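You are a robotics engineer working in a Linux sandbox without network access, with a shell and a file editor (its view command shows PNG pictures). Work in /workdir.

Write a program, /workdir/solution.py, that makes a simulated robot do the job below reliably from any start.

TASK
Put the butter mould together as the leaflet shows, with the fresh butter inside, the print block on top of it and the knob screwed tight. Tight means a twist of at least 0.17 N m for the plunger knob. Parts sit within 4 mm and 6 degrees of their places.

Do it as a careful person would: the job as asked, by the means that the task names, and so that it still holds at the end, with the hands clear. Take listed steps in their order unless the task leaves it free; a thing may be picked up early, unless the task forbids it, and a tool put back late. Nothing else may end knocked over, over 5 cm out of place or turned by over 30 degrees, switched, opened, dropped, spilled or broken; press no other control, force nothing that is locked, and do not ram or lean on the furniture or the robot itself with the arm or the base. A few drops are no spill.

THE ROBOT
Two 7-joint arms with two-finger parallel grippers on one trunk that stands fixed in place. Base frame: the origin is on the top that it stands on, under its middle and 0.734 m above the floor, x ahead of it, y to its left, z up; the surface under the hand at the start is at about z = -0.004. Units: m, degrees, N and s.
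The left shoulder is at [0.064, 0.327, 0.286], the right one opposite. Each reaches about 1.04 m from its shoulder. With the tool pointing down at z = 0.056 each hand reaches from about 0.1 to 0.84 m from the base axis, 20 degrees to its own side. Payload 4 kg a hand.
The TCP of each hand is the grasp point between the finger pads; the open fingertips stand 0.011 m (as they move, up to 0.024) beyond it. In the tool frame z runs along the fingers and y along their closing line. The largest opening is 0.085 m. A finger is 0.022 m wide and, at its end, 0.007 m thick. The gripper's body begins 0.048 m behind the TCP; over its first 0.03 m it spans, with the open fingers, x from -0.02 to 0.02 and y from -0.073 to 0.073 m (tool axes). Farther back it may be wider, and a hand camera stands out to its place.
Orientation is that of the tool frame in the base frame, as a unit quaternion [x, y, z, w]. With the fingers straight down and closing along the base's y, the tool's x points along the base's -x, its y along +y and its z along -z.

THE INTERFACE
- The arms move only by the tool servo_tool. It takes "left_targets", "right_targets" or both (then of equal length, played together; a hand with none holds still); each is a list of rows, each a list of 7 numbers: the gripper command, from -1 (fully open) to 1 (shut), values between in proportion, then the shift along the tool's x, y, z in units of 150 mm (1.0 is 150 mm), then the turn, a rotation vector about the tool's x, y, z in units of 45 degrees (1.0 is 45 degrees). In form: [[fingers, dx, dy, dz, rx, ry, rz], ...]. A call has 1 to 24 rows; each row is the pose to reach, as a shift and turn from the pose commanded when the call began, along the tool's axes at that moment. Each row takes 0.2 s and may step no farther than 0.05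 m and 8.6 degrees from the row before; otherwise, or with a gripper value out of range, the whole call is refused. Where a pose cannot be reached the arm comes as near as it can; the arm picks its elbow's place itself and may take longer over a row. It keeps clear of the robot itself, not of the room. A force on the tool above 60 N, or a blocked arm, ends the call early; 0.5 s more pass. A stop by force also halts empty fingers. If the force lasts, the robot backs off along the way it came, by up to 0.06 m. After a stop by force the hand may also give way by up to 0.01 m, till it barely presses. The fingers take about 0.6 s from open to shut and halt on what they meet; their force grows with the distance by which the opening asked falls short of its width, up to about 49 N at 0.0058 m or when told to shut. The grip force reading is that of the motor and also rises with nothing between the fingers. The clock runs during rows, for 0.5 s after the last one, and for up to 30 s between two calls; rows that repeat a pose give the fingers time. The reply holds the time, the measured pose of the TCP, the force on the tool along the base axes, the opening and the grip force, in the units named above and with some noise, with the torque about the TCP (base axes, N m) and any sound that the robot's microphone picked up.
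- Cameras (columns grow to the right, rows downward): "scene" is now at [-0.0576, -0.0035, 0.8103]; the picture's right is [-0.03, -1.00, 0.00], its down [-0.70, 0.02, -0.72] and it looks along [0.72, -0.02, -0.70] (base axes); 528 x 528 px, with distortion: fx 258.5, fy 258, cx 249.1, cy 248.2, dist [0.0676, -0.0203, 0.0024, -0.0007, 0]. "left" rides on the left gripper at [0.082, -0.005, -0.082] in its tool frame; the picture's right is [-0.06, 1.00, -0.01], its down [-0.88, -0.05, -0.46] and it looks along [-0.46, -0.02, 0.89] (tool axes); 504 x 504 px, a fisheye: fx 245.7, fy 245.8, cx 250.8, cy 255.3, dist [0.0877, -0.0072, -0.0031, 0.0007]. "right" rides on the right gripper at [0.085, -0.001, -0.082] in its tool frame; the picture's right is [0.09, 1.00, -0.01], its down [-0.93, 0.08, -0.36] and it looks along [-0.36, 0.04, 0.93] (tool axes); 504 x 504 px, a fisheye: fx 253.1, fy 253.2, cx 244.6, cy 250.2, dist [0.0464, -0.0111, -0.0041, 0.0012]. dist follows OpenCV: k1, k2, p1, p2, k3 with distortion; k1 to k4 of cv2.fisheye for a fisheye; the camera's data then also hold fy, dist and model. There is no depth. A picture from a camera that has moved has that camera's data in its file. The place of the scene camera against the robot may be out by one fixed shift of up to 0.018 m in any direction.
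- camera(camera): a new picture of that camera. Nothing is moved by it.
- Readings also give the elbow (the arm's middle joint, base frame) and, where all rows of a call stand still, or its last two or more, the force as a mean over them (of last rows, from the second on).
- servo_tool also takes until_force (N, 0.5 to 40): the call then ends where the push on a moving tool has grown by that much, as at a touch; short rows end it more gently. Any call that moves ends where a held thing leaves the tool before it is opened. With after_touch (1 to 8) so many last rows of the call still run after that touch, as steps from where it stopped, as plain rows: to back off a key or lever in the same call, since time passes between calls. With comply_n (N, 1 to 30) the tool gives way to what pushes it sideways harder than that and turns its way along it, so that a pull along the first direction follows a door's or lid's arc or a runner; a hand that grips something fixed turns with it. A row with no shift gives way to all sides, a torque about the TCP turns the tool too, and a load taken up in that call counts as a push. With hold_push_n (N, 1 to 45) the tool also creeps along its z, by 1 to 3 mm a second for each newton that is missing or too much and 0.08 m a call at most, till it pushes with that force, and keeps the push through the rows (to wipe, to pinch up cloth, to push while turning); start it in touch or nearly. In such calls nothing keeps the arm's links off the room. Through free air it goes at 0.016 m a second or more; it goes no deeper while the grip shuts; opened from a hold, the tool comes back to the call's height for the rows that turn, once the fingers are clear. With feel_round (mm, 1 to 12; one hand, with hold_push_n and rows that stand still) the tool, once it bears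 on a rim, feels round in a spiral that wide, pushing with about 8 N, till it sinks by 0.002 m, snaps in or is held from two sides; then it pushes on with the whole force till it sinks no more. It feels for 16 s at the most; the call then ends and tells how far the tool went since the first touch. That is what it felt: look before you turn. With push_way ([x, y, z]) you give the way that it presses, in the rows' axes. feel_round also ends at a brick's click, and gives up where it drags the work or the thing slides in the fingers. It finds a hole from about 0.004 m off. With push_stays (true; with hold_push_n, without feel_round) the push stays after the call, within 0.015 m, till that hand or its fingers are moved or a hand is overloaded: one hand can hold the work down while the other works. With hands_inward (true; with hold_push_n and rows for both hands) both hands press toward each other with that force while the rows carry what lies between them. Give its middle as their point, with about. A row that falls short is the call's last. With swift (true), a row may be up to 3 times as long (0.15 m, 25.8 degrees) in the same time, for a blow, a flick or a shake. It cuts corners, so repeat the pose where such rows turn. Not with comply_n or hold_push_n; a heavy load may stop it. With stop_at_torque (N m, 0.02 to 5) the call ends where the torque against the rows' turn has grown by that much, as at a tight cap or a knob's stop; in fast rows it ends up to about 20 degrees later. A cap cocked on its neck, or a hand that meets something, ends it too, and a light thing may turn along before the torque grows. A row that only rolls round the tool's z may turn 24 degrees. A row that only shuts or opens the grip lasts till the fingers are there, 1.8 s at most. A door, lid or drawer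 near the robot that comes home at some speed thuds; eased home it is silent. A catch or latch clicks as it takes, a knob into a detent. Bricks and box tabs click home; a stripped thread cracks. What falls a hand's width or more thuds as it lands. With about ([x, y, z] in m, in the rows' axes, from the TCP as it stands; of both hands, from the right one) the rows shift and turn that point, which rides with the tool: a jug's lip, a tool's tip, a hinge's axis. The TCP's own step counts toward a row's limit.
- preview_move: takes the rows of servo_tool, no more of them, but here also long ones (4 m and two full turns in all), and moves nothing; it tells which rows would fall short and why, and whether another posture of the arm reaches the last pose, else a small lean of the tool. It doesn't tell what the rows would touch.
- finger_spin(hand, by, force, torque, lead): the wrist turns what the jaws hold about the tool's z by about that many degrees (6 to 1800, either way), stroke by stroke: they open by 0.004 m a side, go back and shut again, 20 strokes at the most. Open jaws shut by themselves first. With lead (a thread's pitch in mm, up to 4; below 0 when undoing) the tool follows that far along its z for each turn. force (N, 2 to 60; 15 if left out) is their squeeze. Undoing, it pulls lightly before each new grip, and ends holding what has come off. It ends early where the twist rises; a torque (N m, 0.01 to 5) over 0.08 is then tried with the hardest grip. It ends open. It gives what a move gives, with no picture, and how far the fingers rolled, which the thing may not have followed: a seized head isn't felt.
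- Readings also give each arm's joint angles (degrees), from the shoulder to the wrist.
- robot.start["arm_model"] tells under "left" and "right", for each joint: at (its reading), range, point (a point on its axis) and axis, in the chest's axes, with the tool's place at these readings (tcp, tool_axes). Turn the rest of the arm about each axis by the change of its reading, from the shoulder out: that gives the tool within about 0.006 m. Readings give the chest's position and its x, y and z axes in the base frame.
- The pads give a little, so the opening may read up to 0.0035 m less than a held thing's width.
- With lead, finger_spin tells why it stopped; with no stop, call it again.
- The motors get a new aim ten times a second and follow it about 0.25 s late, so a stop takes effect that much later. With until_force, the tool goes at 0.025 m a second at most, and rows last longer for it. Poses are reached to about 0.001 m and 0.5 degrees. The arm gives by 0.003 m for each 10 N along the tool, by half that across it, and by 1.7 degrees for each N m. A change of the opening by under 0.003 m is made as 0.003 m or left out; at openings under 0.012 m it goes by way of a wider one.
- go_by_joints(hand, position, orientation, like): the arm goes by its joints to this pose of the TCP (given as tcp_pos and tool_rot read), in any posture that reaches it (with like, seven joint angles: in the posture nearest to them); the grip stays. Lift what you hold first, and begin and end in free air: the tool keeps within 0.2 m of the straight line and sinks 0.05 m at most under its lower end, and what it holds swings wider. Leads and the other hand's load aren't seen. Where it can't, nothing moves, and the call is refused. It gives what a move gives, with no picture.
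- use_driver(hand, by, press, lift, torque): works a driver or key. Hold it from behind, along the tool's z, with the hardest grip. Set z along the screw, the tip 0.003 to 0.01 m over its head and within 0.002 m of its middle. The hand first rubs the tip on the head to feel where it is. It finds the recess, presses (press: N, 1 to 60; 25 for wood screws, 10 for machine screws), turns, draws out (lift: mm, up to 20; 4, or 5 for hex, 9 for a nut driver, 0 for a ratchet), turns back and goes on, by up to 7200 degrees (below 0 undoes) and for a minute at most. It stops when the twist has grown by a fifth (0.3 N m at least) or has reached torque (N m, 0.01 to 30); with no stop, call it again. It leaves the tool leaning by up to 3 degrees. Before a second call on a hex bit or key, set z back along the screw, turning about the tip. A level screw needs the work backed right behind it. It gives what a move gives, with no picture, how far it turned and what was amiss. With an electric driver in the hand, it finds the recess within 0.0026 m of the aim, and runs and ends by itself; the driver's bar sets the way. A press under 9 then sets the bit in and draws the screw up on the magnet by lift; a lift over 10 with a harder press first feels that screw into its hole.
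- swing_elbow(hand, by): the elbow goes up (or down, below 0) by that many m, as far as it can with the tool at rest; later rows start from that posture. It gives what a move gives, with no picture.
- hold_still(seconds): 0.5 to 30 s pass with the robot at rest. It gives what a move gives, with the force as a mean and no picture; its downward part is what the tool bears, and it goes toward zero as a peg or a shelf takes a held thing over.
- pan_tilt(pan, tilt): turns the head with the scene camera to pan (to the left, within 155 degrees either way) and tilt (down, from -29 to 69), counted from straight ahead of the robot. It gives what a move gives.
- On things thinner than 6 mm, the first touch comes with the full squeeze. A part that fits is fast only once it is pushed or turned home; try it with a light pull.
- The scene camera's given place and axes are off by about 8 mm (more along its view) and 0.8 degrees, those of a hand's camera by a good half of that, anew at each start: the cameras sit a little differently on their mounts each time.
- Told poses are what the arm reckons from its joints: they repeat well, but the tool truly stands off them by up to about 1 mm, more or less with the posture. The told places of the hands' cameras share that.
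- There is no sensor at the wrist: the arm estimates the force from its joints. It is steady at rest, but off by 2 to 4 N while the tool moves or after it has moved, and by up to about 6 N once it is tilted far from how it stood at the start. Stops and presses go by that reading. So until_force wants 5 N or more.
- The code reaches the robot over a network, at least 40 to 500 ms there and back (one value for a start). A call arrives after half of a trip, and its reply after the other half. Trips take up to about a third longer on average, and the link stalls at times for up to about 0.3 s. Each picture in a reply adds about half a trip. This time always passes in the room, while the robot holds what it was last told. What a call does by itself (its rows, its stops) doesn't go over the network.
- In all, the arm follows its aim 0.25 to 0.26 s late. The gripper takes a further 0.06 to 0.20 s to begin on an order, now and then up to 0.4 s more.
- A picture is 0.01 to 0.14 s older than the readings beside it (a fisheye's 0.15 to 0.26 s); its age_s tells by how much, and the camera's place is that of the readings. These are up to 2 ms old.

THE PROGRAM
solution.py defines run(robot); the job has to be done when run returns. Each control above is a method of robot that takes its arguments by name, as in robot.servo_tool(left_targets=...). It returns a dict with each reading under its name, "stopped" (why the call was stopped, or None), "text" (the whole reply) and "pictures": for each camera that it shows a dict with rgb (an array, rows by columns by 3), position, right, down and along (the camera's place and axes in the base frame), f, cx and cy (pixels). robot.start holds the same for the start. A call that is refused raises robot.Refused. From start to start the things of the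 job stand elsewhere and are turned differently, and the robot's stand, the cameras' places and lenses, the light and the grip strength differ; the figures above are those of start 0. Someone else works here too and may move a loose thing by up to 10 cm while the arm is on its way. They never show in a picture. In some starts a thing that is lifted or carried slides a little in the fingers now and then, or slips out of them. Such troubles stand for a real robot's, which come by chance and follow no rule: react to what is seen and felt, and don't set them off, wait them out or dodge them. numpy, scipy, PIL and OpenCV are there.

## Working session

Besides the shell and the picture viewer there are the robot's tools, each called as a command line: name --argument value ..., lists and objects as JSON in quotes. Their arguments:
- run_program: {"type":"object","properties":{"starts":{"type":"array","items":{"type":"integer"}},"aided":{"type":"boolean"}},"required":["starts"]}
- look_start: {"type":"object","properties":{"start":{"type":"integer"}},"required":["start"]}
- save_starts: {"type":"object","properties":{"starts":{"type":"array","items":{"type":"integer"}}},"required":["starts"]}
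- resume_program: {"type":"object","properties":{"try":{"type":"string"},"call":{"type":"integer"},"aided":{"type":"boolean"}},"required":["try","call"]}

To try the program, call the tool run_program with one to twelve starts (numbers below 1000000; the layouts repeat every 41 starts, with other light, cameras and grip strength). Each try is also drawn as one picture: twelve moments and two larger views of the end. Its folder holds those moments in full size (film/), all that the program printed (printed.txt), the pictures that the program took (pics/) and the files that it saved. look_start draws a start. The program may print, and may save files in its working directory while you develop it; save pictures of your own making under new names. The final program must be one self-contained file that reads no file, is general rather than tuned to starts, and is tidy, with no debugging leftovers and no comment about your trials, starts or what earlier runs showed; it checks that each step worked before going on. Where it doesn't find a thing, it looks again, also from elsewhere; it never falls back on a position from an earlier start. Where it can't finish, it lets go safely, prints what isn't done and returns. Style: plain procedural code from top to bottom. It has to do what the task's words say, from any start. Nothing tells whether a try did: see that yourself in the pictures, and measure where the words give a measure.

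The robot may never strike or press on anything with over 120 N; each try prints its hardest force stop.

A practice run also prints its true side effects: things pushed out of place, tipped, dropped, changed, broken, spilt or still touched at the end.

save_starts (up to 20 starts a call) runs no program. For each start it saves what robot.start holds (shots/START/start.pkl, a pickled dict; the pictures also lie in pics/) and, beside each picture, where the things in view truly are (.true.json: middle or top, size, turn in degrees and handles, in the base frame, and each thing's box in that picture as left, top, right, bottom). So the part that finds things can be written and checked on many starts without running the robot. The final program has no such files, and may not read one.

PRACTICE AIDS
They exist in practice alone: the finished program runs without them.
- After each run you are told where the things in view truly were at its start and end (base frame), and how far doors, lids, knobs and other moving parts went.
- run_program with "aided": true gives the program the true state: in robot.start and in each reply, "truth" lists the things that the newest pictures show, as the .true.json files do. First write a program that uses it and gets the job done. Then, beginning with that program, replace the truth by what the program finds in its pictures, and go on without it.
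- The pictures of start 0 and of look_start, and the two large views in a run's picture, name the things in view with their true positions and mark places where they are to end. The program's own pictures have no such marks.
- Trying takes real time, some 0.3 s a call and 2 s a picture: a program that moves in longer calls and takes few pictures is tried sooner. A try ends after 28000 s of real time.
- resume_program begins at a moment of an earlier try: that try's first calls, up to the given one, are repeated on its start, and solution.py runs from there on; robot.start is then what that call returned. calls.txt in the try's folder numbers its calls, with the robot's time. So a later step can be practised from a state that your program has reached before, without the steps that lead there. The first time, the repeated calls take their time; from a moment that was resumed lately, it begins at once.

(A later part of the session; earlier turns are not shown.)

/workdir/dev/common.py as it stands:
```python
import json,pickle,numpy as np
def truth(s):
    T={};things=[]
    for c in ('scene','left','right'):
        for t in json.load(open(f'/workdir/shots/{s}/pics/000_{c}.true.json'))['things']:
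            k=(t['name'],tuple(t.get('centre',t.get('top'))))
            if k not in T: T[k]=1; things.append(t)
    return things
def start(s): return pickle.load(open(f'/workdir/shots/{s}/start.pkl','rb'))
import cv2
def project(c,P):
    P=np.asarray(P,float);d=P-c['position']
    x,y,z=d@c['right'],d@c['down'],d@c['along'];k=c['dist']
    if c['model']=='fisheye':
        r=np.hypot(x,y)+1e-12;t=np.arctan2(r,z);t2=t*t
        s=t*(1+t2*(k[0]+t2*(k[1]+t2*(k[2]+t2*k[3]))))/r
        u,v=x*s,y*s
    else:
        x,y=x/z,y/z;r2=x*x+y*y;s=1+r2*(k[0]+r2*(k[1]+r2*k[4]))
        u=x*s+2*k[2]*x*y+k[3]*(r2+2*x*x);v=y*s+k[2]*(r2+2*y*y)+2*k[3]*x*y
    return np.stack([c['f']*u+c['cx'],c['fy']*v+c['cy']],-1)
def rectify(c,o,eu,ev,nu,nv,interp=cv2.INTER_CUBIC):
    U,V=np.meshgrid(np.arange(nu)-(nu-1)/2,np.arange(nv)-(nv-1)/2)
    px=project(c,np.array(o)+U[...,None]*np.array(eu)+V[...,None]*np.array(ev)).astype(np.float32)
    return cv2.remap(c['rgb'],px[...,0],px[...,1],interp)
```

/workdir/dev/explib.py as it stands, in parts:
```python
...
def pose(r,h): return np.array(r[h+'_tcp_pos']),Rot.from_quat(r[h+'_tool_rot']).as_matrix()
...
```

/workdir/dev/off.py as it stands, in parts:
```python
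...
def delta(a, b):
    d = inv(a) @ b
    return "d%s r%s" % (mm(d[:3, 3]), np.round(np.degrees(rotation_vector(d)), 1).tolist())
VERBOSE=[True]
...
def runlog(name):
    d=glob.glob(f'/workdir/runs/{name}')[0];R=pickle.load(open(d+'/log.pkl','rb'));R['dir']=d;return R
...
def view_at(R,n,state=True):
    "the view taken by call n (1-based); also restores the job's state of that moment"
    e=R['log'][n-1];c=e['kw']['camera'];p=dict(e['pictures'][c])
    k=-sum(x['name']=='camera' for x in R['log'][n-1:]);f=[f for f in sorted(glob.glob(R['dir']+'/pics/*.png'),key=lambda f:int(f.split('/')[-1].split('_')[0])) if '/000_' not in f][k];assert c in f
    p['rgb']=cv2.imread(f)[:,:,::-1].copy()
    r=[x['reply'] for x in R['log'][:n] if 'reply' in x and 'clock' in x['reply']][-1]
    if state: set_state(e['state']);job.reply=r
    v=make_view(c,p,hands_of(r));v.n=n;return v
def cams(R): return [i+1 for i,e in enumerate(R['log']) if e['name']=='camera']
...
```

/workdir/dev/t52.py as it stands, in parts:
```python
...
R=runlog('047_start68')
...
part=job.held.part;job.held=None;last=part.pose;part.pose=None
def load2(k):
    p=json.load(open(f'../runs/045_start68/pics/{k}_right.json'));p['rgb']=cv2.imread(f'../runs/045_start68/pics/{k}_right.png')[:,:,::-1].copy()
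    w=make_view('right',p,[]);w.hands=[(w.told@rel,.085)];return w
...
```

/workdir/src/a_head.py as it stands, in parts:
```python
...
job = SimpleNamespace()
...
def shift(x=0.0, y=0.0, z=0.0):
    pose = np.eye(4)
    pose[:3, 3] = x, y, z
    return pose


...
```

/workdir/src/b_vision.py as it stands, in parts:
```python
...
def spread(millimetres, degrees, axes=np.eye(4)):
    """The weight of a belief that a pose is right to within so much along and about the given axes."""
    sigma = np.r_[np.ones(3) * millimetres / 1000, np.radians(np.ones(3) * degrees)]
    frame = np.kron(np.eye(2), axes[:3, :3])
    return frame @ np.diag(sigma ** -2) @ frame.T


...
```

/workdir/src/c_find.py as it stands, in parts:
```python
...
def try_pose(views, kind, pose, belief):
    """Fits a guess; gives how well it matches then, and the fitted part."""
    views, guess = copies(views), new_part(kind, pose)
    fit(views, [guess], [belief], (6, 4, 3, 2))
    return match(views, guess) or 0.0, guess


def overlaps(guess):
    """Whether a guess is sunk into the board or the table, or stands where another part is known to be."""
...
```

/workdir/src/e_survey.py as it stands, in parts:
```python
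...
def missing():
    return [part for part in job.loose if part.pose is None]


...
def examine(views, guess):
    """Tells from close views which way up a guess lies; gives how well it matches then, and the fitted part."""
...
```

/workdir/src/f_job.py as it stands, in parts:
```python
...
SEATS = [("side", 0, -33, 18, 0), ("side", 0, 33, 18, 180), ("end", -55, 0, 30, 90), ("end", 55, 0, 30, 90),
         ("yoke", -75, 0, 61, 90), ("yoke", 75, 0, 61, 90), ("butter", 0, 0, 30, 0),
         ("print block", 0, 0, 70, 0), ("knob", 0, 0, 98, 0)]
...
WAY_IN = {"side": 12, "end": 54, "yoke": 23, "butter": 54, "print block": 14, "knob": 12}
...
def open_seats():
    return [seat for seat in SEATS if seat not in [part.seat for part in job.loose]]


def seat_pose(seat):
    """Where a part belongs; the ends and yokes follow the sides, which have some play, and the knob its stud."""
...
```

```bash
cd /workdir/dev && python3 - <<'E'
t=open('t52.py').read()
t=t.replace("def load2(k):","""o=[p for p in job.loose if p.kind=='end' and p.pose is not None][0]
o.pose=[p for p in R['log'][356]['state']['loose'] if p.kind=='end' and p.pose[0,3]>.5][0].pose
last=shift(z=.03)@seat_pose(SEATS[2])
def load2(k):""")
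open('t52.py','w').write(t)
E
python3 t52.py
```

```text
374 right
0.47 [379.4, 270.2, -75.7] True d[195.4, -213.1, -119.9] r[-71.8, 30.4, 74.7]
0.46 [607.9, 130.8, 18.4] True d[-78.8, -229.9, -43.8] r[-1.8, 1.3, -6.6]
0.46 [375.8, 266.3, -79.6] True d[193.7, -172.4, -138.1] r[4.3, -35.5, 103.3]
0.45 [372.0, 254.3, -21.5] True d[172.0, -151.0, -45.6] r[94.6, 68.1, -13.6]
0.45 [378.6, 269.2, -75.8] True d[178.3, -164.2, -103.9] r[85.8, -91.7, 85.4]
0.44 [354.1, 221.4, 21.6] True d[177.9, -135.0, -40.5] r[6.7, -4.3, -86.0]
0.43 [379.8, 242.5, -13.9] True d[159.4, -178.2, -26.6] r[106.0, 134.8, 45.4]
0.43 [378.7, 243.2, -20.5] True d[177.6, -192.7, -63.6] r[-34.0, -74.5, -80.8]
seat 0.90 False d[0.7, 0.1, 0.2] r[0.0, -0.5, 0.3]
    examine end [400.6, 5.3, 62.5] 0.85(0) 0.72(89) 0.72(178) 0.63(92)
0.8497881156984513 False d[-0.1, 0.2, 1.4] r[0.5, 0.1, 0.3]
    examine end [379.4, 270.2, -75.7] 0.43(64) 0.44(145) 0.39(116) 0.43(35)
-0.015675443876704387 True d[191.4, -199.8, -97.7] r[-110.8, 93.9, 8.9]
    examine end [607.9, 130.8, 18.4] 0.63(2) 0.49(89) 0.62(176) 0.39(81)
0.1143082542664896 True d[-79.7, -234.0, -60.2] r[-3.2, 1.4, -3.2]
    examine end [375.8, 266.3, -79.6] 0.43(37) 0.45(63) 0.47(143) 0.42(118)
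-0.0006116818572231009 True d[192.2, -196.7, -99.2] r[-110.3, 92.8, 10.5]
```

```bash
cd /workdir/dev && cat > t53.py <<'E'
"how well do EMPTY seats match (false positives), and filled ones?"
from off import *
VERBOSE[0]=False
import collections
res=collections.defaultdict(list)
for d in sorted(glob.glob('/workdir/runs/03[2-8]_start*/log.pkl')+glob.glob('/workdir/runs/047_start*/log.pkl')):
    try: R=runlog(d.split('/')[-2])
    except Exception: continue
    C=cams(R);L=R['log']
    # groups of consecutive single-hand views without a held part
    groups=[];cur=[]
    for n in C:
        st=L[n-1]['state']
        lost=[p.kind for p in st['loose'] if p.pose is None]
        if st.get('surveyed') and not st['held'] and lost: cur.append(n)
        elif cur: groups.append(cur);cur=[]
    for g in groups:
        if len(g)<7: continue
        try: far=[view_at(R,n) for n in g[:4]];close=[view_at(R,n) for n in g[4:7]]
        except Exception as e: continue
        eye=np.mean([v.told[:3,3] for v in far],axis=0)
        if norm((eye-job.base.pose[:3,3])[:2])>0.16: continue
        kind=missing()[0].kind
        for seat in [s for s in open_seats() if s[0]==kind]:
            out=[]
            for up in np.arange(0,WAY_IN[kind],10):
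                s,gs=try_pose(far,kind,shift(z=up/1000)@seat_pose(seat),spread(4,4))
                out.append((s,gs))
            s,gs=max(out,key=lambda e:e[0])
            s2,g2=examine(close,gs) if s>0.42 else (0,gs)
            print(d.split('/')[-2],g[0],seat,'far %.2f close %.2f'%(s,s2),overlaps(gs),delta(seat_pose(seat),g2.pose),flush=True)
E
timeout 550 python3 t53.py
```

```text
032_start41 236 ('yoke', 75, 0, 61, 90) far 0.24 close 0.00 False d[-1.4, 8.3, 20.5] r[17.7, 1.6, 0.1]
032_start42 156 ('side', 0, 33, 18, 180) far 0.83 close 0.84 False d[-0.2, 0.7, -0.0] r[0.4, 0.0, -0.1]
032_start44 65 ('yoke', -75, 0, 61, 90) far 0.16 close 0.00 False d[-0.4, 10.3, -2.7] r[13.0, -3.2, -1.6]
032_start44 65 ('yoke', 75, 0, 61, 90) far 0.13 close 0.00 False d[-0.3, -10.8, -2.8] r[-12.4, -3.4, 0.7]
032_start53 64 ('side', 0, -33, 18, 0) far 0.18 close 0.00 False d[-0.1, 1.1, -0.8] r[3.4, 3.5, -1.6]
032_start53 64 ('side', 0, 33, 18, 180) far 0.18 close 0.00 False d[2.0, 2.9, -4.6] r[6.4, -0.6, 0.5]
032_start56 369 ('knob', 0, 0, 98, 0) far 0.00 close 0.00 False d[-0.5, -2.7, 0.9] r[0.4, -0.1, 0.0]
032_start56 433 ('knob', 0, 0, 98, 0) far 0.00 close 0.00 False d[0.2, 0.9, -2.9] r[-0.2, 0.1, 0.0]
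032_start57 65 ('side', 0, -33, 18, 0) far 0.29 close 0.00 False d[-1.0, -1.6, -0.4] r[-0.0, -0.3, 0.0]
032_start57 65 ('side', 0, 33, 18, 180) far 0.25 close 0.00 False d[-2.8, 1.7, -4.0] r[3.3, 0.2, -0.2]
032_start57 401 ('knob', 0, 0, 98, 0) far 0.00 close 0.00 False d[1.0, -3.0, -0.5] r[0.4, 0.1, 0.0]
032_start64 64 ('end', -55, 0, 30, 90) far 0.23 close 0.00 False d[-3.6, 4.0, 12.7] r[4.1, -0.1, 0.0]
032_start64 64 ('end', 55, 0, 30, 90) far 0.25 close 0.00 False d[-4.0, -2.6, 15.1] r[-3.7, -0.5, 0.5]
037_start77 4 ('side', 0, -33, 18, 0) far 0.13 close 0.00 True d[-6.9, 6.4, -8.3] r[0.7, 1.5, 0.3]
037_start77 4 ('side', 0, 33, 18, 180) far 0.11 close 0.00 False d[4.3, 7.2, -3.7] r[4.5, -0.6, -0.2]
037_start77 359 ('side', 0, 33, 18, 180) far 0.59 close 0.84 False d[-3.0, -4.6, 5.9] r[0.1, -0.1, -0.1]
037_start77 434 ('side', 0, 33, 18, 180) far 0.78 close 0.83 False d[-3.2, -5.1, 5.8] r[-0.4, 0.1, -0.2]
037_start77 519 ('side', 0, 33, 18, 180) far 0.77 close 0.84 False d[-2.6, -3.5, 5.6] r[0.2, -0.1, -0.0]
037_start77 598 ('side', 0, 33, 18, 180) far 0.72 close 0.87 False d[-3.4, -4.2, 5.6] r[0.3, -0.1, -0.3]
037_start77 677 ('side', 0, 33, 18, 180) far 0.82 close 0.82 False d[-3.3, -3.8, 5.4] r[0.3, 0.0, -0.2]
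037_start77 756 ('side', 0, 33, 18, 180) far 0.76 close 0.86 False d[-2.7, -3.9, 5.3] r[0.1, -0.2, -0.2]
037_start77 851 ('side', 0, 33, 18, 180) far 0.77 close 0.83 False d[-4.2, -4.0, 5.4] r[-0.3, 0.0, -0.1]
037_start77 930 ('side', 0, 33, 18, 180) far 0.78 close 0.85 False d[-2.8, -3.6, 5.1] r[0.3, -0.2, -0.2]
037_start77 1007 ('side', 0, 33, 18, 180) far 0.77 close 0.88 False d[-2.7, -3.2, 5.1] r[0.2, -0.1, -0.0]
038_start47 70 ('side', 0, -33, 18, 0) far 0.20 close 0.00 False d[0.1, -0.1, -2.5] r[2.6, -0.0, -0.0]
038_start47 70 ('side', 0, 33, 18, 180) far 0.21 close 0.00 False d[0.7, -1.9, 13.4] r[-2.8, 0.3, -0.2]
038_start58 69 ('side', 0, -33, 18, 0) far 0.20 close 0.00 False d[0.6, -2.4, -1.9] r[-2.1, -0.3, 0.2]
038_start58 69 ('side', 0, 33, 18, 180) far 0.21 close 0.00 False d[-1.6, -4.8, 13.2] r[-6.5, 0.2, -0.2]
038_start58 203 ('end', -55, 0, 30, 90) far 0.28 close 0.00 False d[1.7, -0.4, 0.1] r[-0.3, -0.9, 0.6]
038_start58 203 ('end', 55, 0, 30, 90) far 0.26 close 0.00 False d[1.7, -5.5, 22.1] r[1.5, -2.4, 1.3]
038_start61 70 ('side', 0, -33, 18, 0) far 0.22 close 0.00 False d[-0.4, -5.4, -4.9] r[-4.5, -0.5, 0.3]
038_start61 70 ('side', 0, 33, 18, 180) far 0.24 close 0.00 False d[1.2, 0.2, 4.2] r[-1.0, -2.5, 0.6]
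047_start20486 69 ('side', 0, -33, 18, 0) far 0.30 close 0.00 False d[-0.6, -0.1, 7.1] r[-1.4, 0.1, 0.0]
047_start20486 69 ('side', 0, 33, 18, 180) far 0.27 close 0.00 False d[-1.0, 1.8, -1.6] r[-0.5, 1.1, -0.6]
047_start68 86 ('side', 0, -33, 18, 0) far 0.26 close 0.00 False d[1.2, -3.3, -3.9] r[-2.4, -0.1, 0.1]
047_start68 86 ('side', 0, 33, 18, 180) far 0.28 close 0.00 False d[-0.7, 2.1, -4.5] r[2.8, 0.4, -0.3]
047_start68 181 ('side', 0, -33, 18, 0) far 0.16 close 0.00 False d[0.1, -0.9, -1.7] r[-1.3, 1.6, -0.7]
047_start68 181 ('side', 0, 33, 18, 180) far 0.20 close 0.00 False d[0.4, -2.1, -1.0] r[-3.9, 0.1, -0.0]
047_start68 385 ('end', -55, 0, 30, 90) far 0.84 close 0.88 False d[0.4, 0.2, -0.1] r[-0.1, -0.5, -0.1]
047_start68 385 ('end', 55, 0, 30, 90) far 0.28 close 0.00 False d[0.5, 1.2, -1.1] r[0.7, -0.4, 0.3]
047_start75 354 ('butter', 0, 0, 30, 0) far 0.42 close 0.38 False d[-3.2, -8.9, 37.8] r[-8.7, 9.4, -6.5]
047_start75 394 ('butter', 0, 0, 30, 0) far 0.64 close 0.37 False d[1.3, -7.2, 39.6] r[-5.7, -13.6, 3.9]
047_start75 435 ('butter', 0, 0, 30, 0) far 0.89 close 0.89 False d[0.9, 0.8, 2.0] r[0.3, 0.5, -0.7]
```

```bash
cd /workdir/dev && cat > t54.py <<'E'
"empty seats of print block and butter in the aim views"
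from off import *
VERBOSE[0]=False
for d in sorted(glob.glob('/workdir/runs/038_start*/log.pkl')+glob.glob('/workdir/runs/032_start*/log.pkl')):
    R=runlog(d.split('/')[-2]);L=R['log'];line=[]
    for kind in ('butter','print block'):
        C=[n for n in cams(R) if L[n-1]['state']['held'] and L[n-1]['state']['held'].part.kind==kind]
        if len(C)<2: continue
        V=[view_at(R,n) for n in C[:2]]
        seat=[s for s in SEATS if s[0]==kind][0]
        s=max(try_pose(V,kind,shift(z=up/1000)@seat_pose(seat),spread(4,4))[0] for up in np.arange(0,WAY_IN[kind],10))
        line.append('%s %.2f'%(kind,s))
    print(d.split('/')[-2],line,flush=True)
E
timeout 550 python3 t54.py; grep -n -E "grip butter|TROUBLE" ../runs/047_start75/log.txt | cut -c1-150
```

```text
032_start41 ['butter 0.77', 'print block 0.40']
032_start42 ['butter 0.67', 'print block 0.54']
032_start43 ['butter 0.60', 'print block 0.62']
032_start44 ['butter 0.75', 'print block 0.50']
032_start46 ['butter 0.71', 'print block 0.63']
032_start48 ['butter 0.56', 'print block 0.46']
032_start49 ['butter 0.52', 'print block 0.64']
032_start52 ['butter 0.72', 'print block 0.49']
032_start53 ['butter 0.65', 'print block 0.42']
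032_start56 ['butter 0.50', 'print block 0.46']
032_start57 ['butter 0.49', 'print block 0.48']
032_start64 ['butter 0.72', 'print block 0.51']
038_start45 ['butter 0.71', 'print block 0.66']
038_start47 ['butter 0.55', 'print block 0.57']
038_start50 ['butter 0.60', 'print block 0.54']
038_start51 ['butter 0.64', 'print block 0.49']
038_start54 ['butter 0.71', 'print block 0.50']
038_start55 ['butter 0.61', 'print block 0.40']
038_start58 ['butter 0.55', 'print block 0.55']
038_start59 ['butter 0.46', 'print block 0.73']
038_start60 ['butter 0.59', 'print block 0.57']
038_start61 ['butter 0.65', 'print block 0.47']
038_start62 ['butter 0.70', 'print block 0.58']
038_start67 ['butter 0.67', 'print block 0.47']
322:    grip butter 49.7 48.8 2
325:    TROUBLE the butter slipped out of the fingers
362:    grip butter 49.7 48.8 1.5
365:    TROUBLE the butter slipped out of the fingers
402:    grip butter 49.7 48.8 1.5
406:    TROUBLE the butter slipped out of the fingers
442:    grip butter 49.7 48.8 1.7
446:    TROUBLE the butter slipped out of the fingers
483:    grip butter 49.7 48.8 1.5
487:    TROUBLE the butter slipped out of the fingers
```

```bash
cd /workdir && sed -n '318,326p;358,366p;398,407p;438,447p;479,490p' runs/047_start75/log.txt | cut -c1-230; cd dev; cat > t55.py <<'E'
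import glob,re
for f in sorted(glob.glob('../runs/0[2-4][0-9]_start*/log.txt')):
    if int(f.split('/')[2][:3])<28: continue
    L=open(f).read().split('\n')
    for i,l in enumerate(L):
        if 'grip butter' in l and not any('grip butter' in x for x in L[i+1:i+4]):
            g=[];end=''
            for x in L[i+1:i+40]:
                if 'TROUBLE' in x: end=x.strip();break
                if 'lowered' in x: end='ok';break
                m=re.search(r' w([\d.]+) g([\d.]+)',x)
                if m and float(m[1])<60: g.append(m[2])
            print(f.split('/')[2],l.strip(),'|',' '.join(g),end)
E
python3 t55.py
```

```text
263 t418.0 servo r  p[455.3, -225.9, 85.0] F[-2.9, -1.5, 0.6] w74.4 g0.1
264 t420.2 servo r {'until_force': 8} p[454.9, -226.1, 54.8] F[-0.9, -1.4, 0.2] w74.4 g0.0
265 t421.1 servo r  p[455.3, -226.1, 55.1] F[-1.6, -1.4, -0.4] w54.4 g0.1
266 t425.7 servo r  p[455.4, -226.1, 55.2] F[-1.4, -1.2, -0.6] w48.8 g2.0
    grip butter 49.7 48.8 2
267 t426.9 servo r  p[455.6, -226.1, 74.5] F[-0.8, -1.5, -2.5] w48.8 g1.8
268 t428.6 servo r  p[455.7, -225.7, 190.5] F[-0.1, -1.8, -0.4] w48.4 g0.1
    TROUBLE the butter slipped out of the fingers
269 t429.6 servo r  p[455.7, -225.7, 190.2] F[-0.1, -1.6, -0.1] w57.2 g0.1
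302 t503.9 servo r  p[464.9, -205.7, 84.7] F[0.7, -2.0, -0.4] w74.4 g0.1
303 t506.1 servo r {'until_force': 8} p[465.9, -205.3, 54.9] F[-1.9, -1.9, 1.7] w74.4 g0.0
304 t507.1 servo r  p[465.9, -205.3, 54.7] F[-1.9, -1.9, 1.8] w54.4 g0.1
305 t511.6 servo r  p[466.0, -205.2, 54.9] F[-1.7, -1.3, 1.8] w48.8 g1.5
    grip butter 49.7 48.8 1.5
306 t512.8 servo r  p[465.2, -206.0, 74.0] F[-0.4, -2.2, -3.3] w48.8 g1.3
307 t514.5 servo r  p[465.7, -205.4, 190.2] F[-0.7, -1.1, -3.3] w48.4 g0.1 ['heard: thud']
    TROUBLE the butter slipped out of the fingers
308 t515.5 servo r  p[465.7, -205.4, 190.1] F[-0.8, -1.1, -3.0] w57.2 g0.0
341 t587.0 servo r  p[473.4, -202.8, 84.9] F[-1.1, -1.7, -0.6] w74.4 g0.1
342 t589.2 servo r {'until_force': 8} p[473.5, -202.6, 55.0] F[-0.1, -1.1, 0.1] w74.4 g0.1
343 t590.4 servo r  p[473.4, -202.6, 54.9] F[0.3, -0.8, 0.2] w54.4 g0.1
344 t594.9 servo r  p[473.4, -202.6, 55.0] F[0.3, -0.7, 0.4] w48.8 g1.5
    grip butter 49.7 48.8 1.5
345 t596.1 servo r  p[473.7, -202.7, 74.4] F[0.4, 1.0, -1.2] w48.8 g1.1
346 t597.9 servo r  p[473.7, -203.1, 190.3] F[-0.3, -0.4, -5.0] w48.8 g1.3
347 t599.9 go_by r  p[421.8, -6.5, 190.1] F[0.5, -2.2, -3.4] w48.4 g0.1 q[42, 30, 0, 89, 0, 61, 2] ['heard: thud']
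    TROUBLE the butter slipped out of the fingers
348 t600.9 servo r  p[421.8, -6.5, 190.1] F[0.4, -2.2, -3.4] w57.2 g0.1
381 t675.8 servo r  p[462.5, -127.2, 84.9] F[-0.8, -1.5, -0.5] w74.4 g0.0
382 t678.0 servo r {'until_force': 8} p[463.3, -126.8, 55.2] F[1.2, -2.4, 0.3] w74.4 g0.1
383 t679.0 servo r  p[463.3, -126.8, 55.2] F[1.2, -2.4, 0.3] w54.4 g0.1
384 t683.5 servo r  p[463.3, -126.8, 55.3] F[1.1, -2.3, 0.4] w48.8 g1.7
    grip butter 49.7 48.8 1.7
385 t684.7 servo r  p[462.5, -127.3, 74.1] F[-1.5, -0.6, -3.5] w48.4 g1.3
386 t686.5 servo r  p[462.4, -127.0, 189.9] F[-1.3, 0.8, -2.7] w48.4 g1.6
387 t688.1 go_by r  p[422.2, -5.7, 190.2] F[0.9, -0.4, 0.0] w48.4 g0.1 q[42, 30, 0, 89, 0, 61, 2]
    TROUBLE the butter slipped out of the fingers
388 t689.0 servo r  p[422.2, -6.2, 190.2] F[0.8, -2.1, -0.3] w57.2 g0.0
421 t766.0 servo r  p[471.8, -151.1, 85.7] F[1.7, -0.8, 2.7] w74.4 g0.1
422 t768.1 servo r {'until_force': 8} p[471.8, -150.8, 55.4] F[-1.0, -0.2, -0.3] w74.4 g0.1
423 t769.1 servo r  p[471.7, -150.8, 55.3] F[-1.1, -0.2, -0.2] w54.4 g0.1
424 t773.6 servo r  p[471.7, -150.8, 55.3] F[-1.1, -0.1, -0.1] w48.8 g1.5
    grip butter 49.7 48.8 1.5
425 t774.8 servo r  p[472.0, -151.4, 74.4] F[1.5, -1.6, -5.7] w48.4 g0.9
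426 t776.6 servo r  p[472.2, -151.0, 189.6] F[-1.4, -1.5, -2.2] w48.4 g1.6
427 t778.4 go_by r  p[421.6, -6.4, 189.0] F[-0.4, -1.5, -2.5] w48.4 g1.3 q[42, 30, 1, 89, 0, 61, 2]
    TROUBLE the butter slipped out of the fingers
429 t780.4 servo r  p[421.8, -6.6, 189.7] F[-0.5, -0.6, -0.9] w57.2 g0.1
430 t781.5 servo r  p[421.8, -6.6, 189.6] F[-0.5, -0.6, -0.9] w85.2 g0.2
431 t783.2 go_by l  p[481.6, 215.2, 380.0] F[-1.3, -1.2, -0.4] w84.8 g0.1 q[-5, 21, 1, 75, -30, 95, -69]
030_start10 grip butter 48.2 46.7 3.2 | 2.8 2.5 2.5 2.5 2.5 2.6 ok
030_start13 grip butter 49.7 48.1 3.9 | 2.9 2.6 2.8 3.3 2.6 3.0 ok
030_start14 grip butter 50.3 49 2.8 | 2.3 2.6 1.7 2.4 2.3 2.3 ok
030_start18 grip butter 48.3 46.8 3 | 2.7 2.3 2.2 2.6 2.4 2.5 ok
030_start21 grip butter 50.3 48.8 2.8 | 2.9 2.5 2.4 2.5 2.4 2.1 ok
030_start34 grip butter 49.8 48.4 2.1 | 2.1 2.0 1.3 2.5 2.0 1.8 ok
030_start4 grip butter 49.7 48.9 1.9 | 2.1 1.8 1.4 1.3 1.7 1.7 ok
030_start5 grip butter 51 49.6 2.9 | 1.9 2.5 1.5 2.3 2.3 2.3 ok
030_start6 grip butter 48.1 47.4 2.4 | 1.8 1.6 1.9 1.6 1.5 2.0 ok
030_start9 grip butter 50 48.8 2 | 2.1 2.0 1.4 1.6 2.4 1.9 ok
031_start63 grip butter 48.5 46.8 3.4 | 2.8 3.1 3.0 2.7 2.7 2.9 ok
031_start65 grip butter 47.9 46.8 2.4 | 1.7 1.4 1.7 1.7 1.5 1.4 ok
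031_start66 grip butter 48.5 46.7 3.1 | 3.0 3.2 3.4 3.3 2.9 3.2 ok
031_start70 grip butter 50.5 49.7 2.6 | 2.2 1.9 1.6 2.1 1.7 2.1 ok
031_start71 grip butter 50.9 49.6 2.2 | 1.9 1.8 2.4 2.3 2.1 1.7 ok
031_start72 grip butter 47.7 46.8 1.4 | 1.8 1.1 2.1 1.3 1.8 1.5 ok
031_start73 grip butter 49.5 48.5 1.8 | 1.3 1.8 2.0 1.5 2.1 1.5 ok
031_start74 grip butter 47.2 45.6 3.7 | 2.9 3.8 3.1 2.6 2.8 3.0 ok
031_start76 grip butter 48.2 46.8 3 | 2.5 2.6 2.9 2.5 2.6 2.7 ok
031_start77 grip butter 50.7 49.6 2.3 | 1.8 1.5 1.9 1.9 1.6 1.8 ok
031_start78 grip butter 47.2 46.1 2.4 | 2.2 2.2 3.1 2.2 2.4 1.9 ok
032_start41 grip butter 50.8 49.3 2.2 | 1.7 1.6 1.8 2.0 2.2 2.3 ok
032_start42 grip butter 49.2 47.7 3.4 | 3.3 2.4 2.9 3.1 2.7 2.2 ok
032_start43 grip butter 49.8 48.3 2.9 | 2.1 2.5 2.7 2.2 2.2 2.0 ok
032_start44 grip butter 49.1 47.7 2.3 | 2.0 2.4 2.0 2.1 2.0 2.1 ok
032_start46 grip butter 51.1 49.2 2.6 | 2.7 2.9 2.6 2.4 2.4 1.8 ok
032_start48 grip butter 49.3 47.6 2.8 | 2.5 2.9 3.1 3.0 2.7 2.7 ok
032_start49 grip butter 50.5 49.2 2.9 | 2.2 2.0 2.4 2.2 2.5 2.7 ok
032_start52 grip butter 47.8 46.4 2.2 | 2.2 1.9 1.5 2.1 1.2 1.9 ok
032_start53 grip butter 49.5 48.4 1.6 | 1.2 1.4 1.5 1.1 1.3 1.6 ok
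032_start56 grip butter 47.2 45.4 4.2 | 3.4 3.5 3.6 3.5 3.6 3.3 ok
032_start57 grip butter 49 47.5 2.9 | 2.2 3.0 2.2 2.5 2.2 3.1 ok
032_start64 grip butter 51 49.6 1.7 | 1.5 1.2 1.4 1.4 1.7 1.6 ok
038_start45 grip butter 49.7 48.6 1.9 | 1.6 1.2 1.0 1.8 1.6 2.2 ok
038_start47 grip butter 48.1 46.8 2.7 | 1.8 1.8 2.4 1.8 1.9 1.6 ok
038_start50 grip butter 49.9 49 2.7 | 1.1 1.2 1.3 1.0 1.3 1.7 ok
038_start51 grip butter 48.2 46.8 2.1 | 2.9 2.3 2.2 2.2 2.9 1.9 ok
038_start54 grip butter 49.6 48.8 1.5 | 0.3 TROUBLE the butter slipped out of the fingers
038_start54 grip butter 49.6 48.4 2.1 | 1.8 2.3 1.8 1.8 2.0 2.0 ok
038_start55 grip butter 50.2 48.8 2.8 | 2.5 2.7 2.5 2.2 2.6 2.7 ok
038_start58 grip butter 47.1 46 2.4 | 1.6 1.8 1.7 1.9 1.3 1.8 ok
038_start59 grip butter 48.3 47.5 1.6 | 1.6 1.6 2.0 1.9 1.0 1.2 ok
038_start60 grip butter 50.6 49.6 1.7 | 1.2 1.7 1.6 1.4 0.9 1.3 ok
038_start61 grip butter 49.5 48.4 2.4 | 1.6 2.0 1.1 2.2 1.6 1.3 ok
038_start62 grip butter 50.4 48.9 2.2 | 2.7 2.6 2.8 2.4 2.8 2.0 ok
038_start67 grip butter 50.7 49.5 1.4 | 1.8 1.8 1.3 1.5 1.4 0.8 ok
042_start43 grip butter 49.8 48.3 2.4 | 2.5 2.4 2.0 2.2 2.0 2.5 ok
043_start77 grip butter 50.7 49.6 2.7 | 1.1 1.6 1.0 1.6 1.1 1.6 ok
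047_start68 grip butter 50.1 48.8 1.9 | 2.5 2.3 2.2 2.2 2.0 2.6 ok
047_start75 grip butter 49.7 48.8 2 | 1.8 0.1 TROUBLE the butter slipped out of the fingers
047_start75 grip butter 49.7 48.8 1.5 | 1.3 0.1 TROUBLE the butter slipped out of the fingers
047_start75 grip butter 49.7 48.8 1.5 | 1.1 1.3 0.1 TROUBLE the butter slipped out of the fingers
047_start75 grip butter 49.7 48.8 1.7 | 1.3 1.6 0.1 TROUBLE the butter slipped out of the fingers
047_start75 grip butter 49.7 48.8 1.5 | 0.9 1.6 1.3 TROUBLE the butter slipped out of the fingers
```

```bash
cd /workdir && for r in 047_start68 047_start75 043_start77 042_start43; do echo $r; grep -E "track|sits" runs/$r/log.txt | tail -12 | cut -c1-170; done; echo; for r in runs/038_start*; do grep -E "track print" $r/log.txt | tail -1 | cut -c1-170; done
```

```text
047_start68
    track base *0.87 d[0.7, 0.4, 0.0] r[0.0, -0.0, 0.0] | 0.87 
    track knob *0.80 d[0.0, -0.9, -0.1] r[0.0, 0.1, 0.0] | 0.80 
    track side *0.81 d[0.2, 0.2, 0.2] r[0.1, -0.0, 0.0] | 0.79 
    sits ('side', 0, -33, 18, 0) [-0.5, -0.3, -0.1] d[-0.5, 0.2, -0.1] r[0.1, -0.0, -0.2]
    track side *0.82 d[-0.1, -0.0, 0.1] r[0.1, -0.1, 0.1] | 0.79 
    sits ('side', 0, 33, 18, 180) [0.4, 0.8, 0.3] d[-0.8, -0.2, 0.3] r[-0.1, 0.0, -0.2]
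    track yoke *0.82 d[0.6, -0.8, 0.1] r[-0.4, -0.1, -0.2] | 0.82 
    sits ('yoke', -75, 0, 61, 90) [-1.0, -0.3, 0.3] d[0.5, 0.8, 0.3] r[-0.2, 0.3, 1.2]
    track yoke *0.81 d[0.2, 1.0, -0.2] r[0.2, 0.2, 0.3] | 0.81 
    sits ('yoke', 75, 0, 61, 90) [-0.0, -0.0, -0.1] d[-0.0, 0.0, -0.1] r[0.2, 0.0, 1.1]
    track print block *0.90 d[0.2, 0.3, 0.4] r[0.2, -0.3, 0.2] | 0.67 
    sits ('print block', 0, 0, 70, 0) [-0.7, -0.4, 0.4] d[-0.8, 0.3, 0.4] r[-0.0, 0.2, 0.8]
047_start75
    track base *0.95 d[0.4, 0.7, -0.0] r[0.0, 0.0, -0.0] | 0.95 
    track knob *0.87 d[-0.3, 3.5, -0.4] r[-0.0, 0.1, 0.0] | 0.87 
    track side *0.82 d[-0.3, -0.4, 0.1] r[0.3, -0.1, 0.0] | 0.82 
    sits ('side', 0, -33, 18, 0) [0.1, -1.6, 0.0] d[-1.0, -1.1, 0.0] r[0.1, -0.1, -0.2]
    track side *0.88 d[0.5, 1.1, -0.3] r[0.4, -0.0, 0.1] | 0.88 
    sits ('side', 0, 33, 18, 180) [0.7, -0.6, -0.3] d[-0.0, 1.2, -0.3] r[0.5, -0.1, -0.2]
    track yoke *0.85 d[-1.5, 1.5, -0.1] r[-0.1, 0.2, -0.5] | 0.84 
    sits ('yoke', -75, 0, 61, 90) [-0.5, 0.2, 0.4] d[0.4, 0.3, 0.4] r[-0.1, 0.2, 0.9]
    track yoke *0.88 d[-1.3, 0.6, 0.1] r[0.2, -0.2, -0.5] | 0.88 
    sits ('yoke', 75, 0, 61, 90) [0.5, -0.1, 0.1] d[-0.4, -0.3, 0.1] r[-0.1, 0.1, 1.0]
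    track print block *0.93 d[0.4, 0.5, 0.4] r[-0.4, 0.3, 0.2] | 0.85 
    sits ('print block', 0, 0, 70, 0) [0.3, -1.3, 0.4] d[0.7, 1.1, 0.4] r[-0.2, -0.2, 0.7]
043_start77
    track base *0.85 d[0.2, -0.1, 0.0] r[-0.0, -0.0, -0.0] | 0.85 
    track knob *0.79 d[-0.7, 0.3, -0.7] r[-0.0, 0.1, 0.0] | 0.79 
    track side *0.78 d[-0.1, 1.2, 0.2] r[0.9, -0.1, 0.0] | 0.78 
    sits ('side', 0, 33, 18, 180) [0.3, 0.9, -0.0] d[-0.8, 0.8, -0.0] r[0.8, -0.0, -0.2]
    track side *0.72 d[0.4, -0.1, 0.4] r[0.2, -0.1, 0.0] | 0.71 
    sits ('side', 0, -33, 18, 0) [0.8, 0.2, 0.5] d[0.2, -0.7, 0.5] r[0.2, -0.1, -0.2]
    track yoke *0.76 d[-1.0, -0.1, 0.0] r[0.0, -0.1, 0.3] | 0.74 
    sits ('yoke', -75, 0, 61, 90) [0.2, -0.7, -0.2] d[-0.3, 0.8, -0.2] r[0.3, 0.6, 0.6]
    track yoke *0.75 d[-1.1, -1.1, 0.4] r[-0.3, 0.1, 0.0] | 0.74 
    sits ('yoke', 75, 0, 61, 90) [0.3, -0.1, 0.3] d[-0.4, -0.0, 0.3] r[-0.6, 0.7, 0.5]
    track print block *0.78 d[-0.1, 0.3, 0.3] r[-0.1, 0.1, -0.0] | 0.57 
    sits ('print block', 0, 0, 70, 0) [0.5, -1.2, 0.4] d[1.3, 0.2, 0.4] r[-0.7, -0.2, -1.6]
042_start43
    track base *0.91 d[1.5, 0.9, 0.0] r[0.0, 0.0, -0.1] | 0.91 
    track knob *0.75 d[-0.2, -0.7, -0.7] r[-0.1, 0.2, 0.0] | 0.74 
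    track side *0.78 d[-0.2, 0.4, -0.1] r[0.4, -0.0, 0.0] | 0.80 
    sits ('side', 0, 33, 18, 180) [-0.5, 1.0, -0.0] d[-0.9, -0.4, -0.0] r[0.4, 0.0, -0.2]
    track side *0.78 d[0.2, -0.2, -0.1] r[-0.2, -0.1, 0.0] | 0.79 
    sits ('side', 0, -33, 18, 0) [0.1, 0.3, 0.1] d[0.4, 0.2, 0.1] r[0.5, -0.1, -0.2]
    track yoke *0.77 d[0.1, -1.1, 0.2] r[0.1, 0.1, 0.3] | 0.77 
    sits ('yoke', 75, 0, 61, 90) [0.2, -0.2, 0.3] d[-0.3, 0.1, 0.3] r[-0.4, 0.5, 0.5]
    track yoke *0.82 d[-0.1, 0.1, 0.2] r[-0.2, -0.5, 0.7] | 0.81 
    sits ('yoke', -75, 0, 61, 90) [-0.3, -0.2, 0.3] d[0.3, 0.2, 0.3] r[0.0, -0.1, 0.5]
    track print block *0.84 d[0.2, -0.0, 0.2] r[-0.2, 0.2, 0.0] | 0.65 
    sits ('print block', 0, 0, 70, 0) [-0.1, 0.2, 0.2] d[0.2, 0.1, 0.2] r[-0.2, -0.1, -1.9]

    track print block *0.89 d[-0.0, 0.2, 0.1] r[1.1, -0.2, 0.2] | 0.89 
    track print block *0.85 d[0.2, -0.0, 0.3] r[0.8, -0.1, 0.5] | 0.83 
    track print block *0.87 d[0.1, -0.8, 0.4] r[0.7, -0.1, 1.5] | 0.87 
    track print block *0.75 d[0.2, 0.0, 0.8] r[-0.8, 0.1, 0.4] | 0.70 
    track print block *0.87 d[-0.6, 0.5, 0.4] r[0.9, -0.0, 0.4] | 0.88 
    track print block 0.69  | *0.82 d[-0.2, -2.3, -0.1] r[-0.6, 0.9, 2.1]
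    track print block *0.81 d[0.4, 0.1, 0.0] r[-0.6, -0.1, -0.2] | 0.76 
    track print block *0.81 d[-0.0, -0.3, 0.1] r[0.0, 0.1, 0.8] | 0.76 
    track print block 0.63  | *0.73 d[-1.8, -1.3, -2.1] r[-0.7, 0.4, 1.5]
    track print block *0.86 d[0.0, -0.2, 0.3] r[0.3, 0.0, 0.4] | 0.83 
    track print block *0.90 d[-0.1, 0.5, 0.5] r[-0.1, -0.2, 0.3] | 0.90 
    track print block *0.85 d[-0.1, 0.8, 0.1] r[-0.2, -0.1, 0.2] | 0.85 
```

```bash
cd /workdir/dev && cat t41.py; tail -3 ../runs/047_start75/calls.txt; python3 t41.py 047_start75 $(wc -l < ../runs/047_start75/calls.txt); grep -E "guides" ../runs/047_start75/log.txt | tail -7 | cut -c1-260
```

```text
from off import *
R=runlog(sys.argv[1])
last=None
for i,e in enumerate(R['log']):
    T=e.get('reply',{}).get('truth')
    if T and e['name']=='camera' and i>int(sys.argv[2]):
        b=[t for t in T if t['name']=='mould base']
        if not b: continue
        b=b[0];M=shift(*b['centre'])@turn(Z,b['yaw'])
        print(i+1,b['centre'],b['yaw'],[(t['name'].split()[-1],mm(moved(inv(M),t['centre'])),t['yaw']) for t in T if t['name'] in('print block','short mould end','plunger knob','block of fresh butter')])
593 1207.3 s camera
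594 1208.9 s servo_tool
595 1217.7 s go_by_joints
    guides ['d[0.1, -0.2, -0.1] r[-0.2, 0.1, -0.1]', 'd[-0.3, -0.0, 0.0] r[0.1, -0.0, -0.0]', 'd[-0.7, -0.1, -0.0] r[0.2, -0.5, 0.4]'] last d[-0.5, -0.0, 0.0] r[-0.0, 0.0, 0.1]
    guides ['d[0.2, 0.0, -0.1] r[-0.2, 0.1, -0.2]', 'd[-0.2, -0.4, 0.1] r[0.1, -0.0, -0.0]', 'd[-0.8, -0.4, -0.0] r[0.2, -0.5, 0.2]'] last d[-0.1, -0.1, 0.0] r[-0.0, 0.0, -0.2]
    guides ['d[-0.1, -1.2, -0.1] r[-0.2, 0.1, -0.0]', 'd[-0.3, -0.1, 0.1] r[0.1, -0.0, -0.1]', 'd[0.4, 0.7, -0.0] r[0.2, -0.5, -0.5]'] last d[0.9, 0.5, -0.0] r[-0.0, -0.0, -0.7]
    guides ['d[-0.2, -0.1, -0.1] r[-0.2, 0.1, -0.0]', 'd[-0.4, -1.4, 0.1] r[0.1, -0.0, -0.0]', 'd[1.1, -1.0, -0.0] r[0.2, -0.5, -0.9]'] last d[0.6, -0.7, -0.0] r[-0.0, -0.0, -0.3]
    guides ['d[-0.1, -1.0, -0.1] r[-0.2, 0.1, 0.0]', 'd[-0.5, -0.1, 0.1] r[0.1, -0.0, -0.1]', 'd[-0.4, 0.3, -0.0] r[0.2, -0.5, -1.1]'] last d[-1.1, 0.4, 0.0] r[-0.0, -0.0, -0.2]
    guides ['d[-0.7, 0.4, -0.1] r[-0.2, 0.1, -0.0]', 'd[-0.5, -1.5, 0.1] r[0.1, -0.0, 0.0]', 'd[-2.0, -1.1, -0.0] r[0.2, -0.5, -1.2]'] last d[-1.4, -0.4, 0.0] r[0.0, 0.0, -0.0]
    guides ['d[-0.7, -0.7, -0.1] r[-0.2, 0.0, -0.2]', 'd[-0.6, 0.1, 0.1] r[0.1, -0.0, -0.3]', 'd[0.3, 0.6, -0.0] r[0.2, -0.5, 0.5]'] last d[1.9, 0.9, -0.0] r[0.0, 0.0, 1.7]
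```

```bash
cd /workdir/dev && python3 t41.py 047_start75 500 | cut -c1-330 | awk 'NR%2==0'
```

```text
506 [0.423, -0.007, 0.024] 43.0 [('end', [-53.8, -0.5, 40.0], -137.0), ('end', [53.8, 0.5, 40.0], -137.0), ('butter', [0.0, 0.0, 34.0], 43.0), ('block', [0.0, 0.0, 73.0], -136.0), ('knob', [0.0, 0.0, 118.0], 112.0)]
512 [0.423, -0.007, 0.024] 43.0 [('end', [-53.8, -0.5, 40.0], -136.0), ('end', [53.8, 0.5, 40.0], -136.0), ('butter', [0.0, 0.0, 33.0], 43.0), ('block', [0.0, 0.0, 73.0], -136.0), ('knob', [0.7, 0.7, 106.0], 112.0)]
518 [0.423, -0.007, 0.024] 43.0 [('end', [-53.8, -0.5, 40.0], -136.0), ('end', [53.8, 0.5, 40.0], -136.0), ('butter', [0.0, 0.0, 34.0], 43.0), ('block', [0.7, 0.7, 73.0], -136.0), ('knob', [0.7, 0.7, 107.0], 113.0)]
528 [0.423, -0.007, 0.024] 43.0 [('end', [-53.8, -0.5, 40.0], -136.0), ('end', [53.8, 0.5, 40.0], -136.0), ('butter', [0.0, 0.0, 33.0], 43.0), ('block', [0.7, 0.7, 72.0], -136.0), ('knob', [0.7, 0.7, 106.0], 113.0)]
537 [0.423, -0.007, 0.024] 43.0 [('end', [-53.8, -0.5, 40.0], -137.0), ('end', [54.5, -0.2, 40.0], -137.0), ('butter', [0.0, 0.0, 33.0], 43.0), ('block', [-0.7, -0.7, 72.0], -138.0), ('knob', [-0.7, -0.7, 105.0], -35.0)]
546 [0.423, -0.008, 0.024] 43.0 [('end', [-53.1, 0.3, 40.0], -137.0), ('end', [54.4, 1.2, 40.0], -137.0), ('butter', [1.4, 0.0, 33.0], 43.0), ('block', [-0.0, 1.4, 72.0], -138.0), ('knob', [-0.0, 1.4, 103.0], 176.0)]
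555 [0.423, -0.008, 0.024] 43.0 [('end', [-53.0, -1.1, 40.0], -137.0), ('end', [55.2, 0.5, 40.0], -137.0), ('butter', [1.4, 0.0, 33.0], 43.0), ('block', [1.4, 0.0, 72.0], -138.0), ('knob', [1.4, 0.0, 101.0], 27.0)]
564 [0.424, -0.008, 0.024] 43.0 [('end', [-53.8, 1.0, 40.0], -138.0), ('end', [53.7, 1.9, 40.0], -138.0), ('butter', [0.7, 0.7, 33.0], 43.0), ('block', [-1.5, 1.4, 72.0], -138.0), ('knob', [-1.5, 1.4, 99.0], -123.0)]
581 [0.424, -0.008, 0.024] 43.0 [('end', [-53.8, -0.5, 41.0], -138.0), ('end', [54.5, -0.2, 41.0], -138.0), ('butter', [0.7, 0.7, 34.0], 43.0), ('block', [-0.0, -0.0, 73.0], -136.0), ('knob', [-0.0, -0.0, 99.0], -56.0)]
587 [0.424, -0.008, 0.024] 43.0 [('end', [-53.8, -0.5, 41.0], -138.0), ('end', [54.5, -0.2, 41.0], -138.0), ('butter', [0.7, 0.7, 34.0], 43.0), ('block', [-0.0, -0.0, 73.0], -136.0), ('knob', [-0.0, -0.0, 99.0], -56.0)]
593 [0.424, -0.008, 0.024] 43.0 [('end', [-53.8, -0.5, 41.0], -138.0), ('end', [54.5, -0.2, 41.0], -138.0), ('butter', [0.7, 0.7, 34.0], 43.0), ('block', [-0.0, -0.0, 73.0], -136.0), ('knob', [-0.0, -0.0, 99.0], -56.0)]
```

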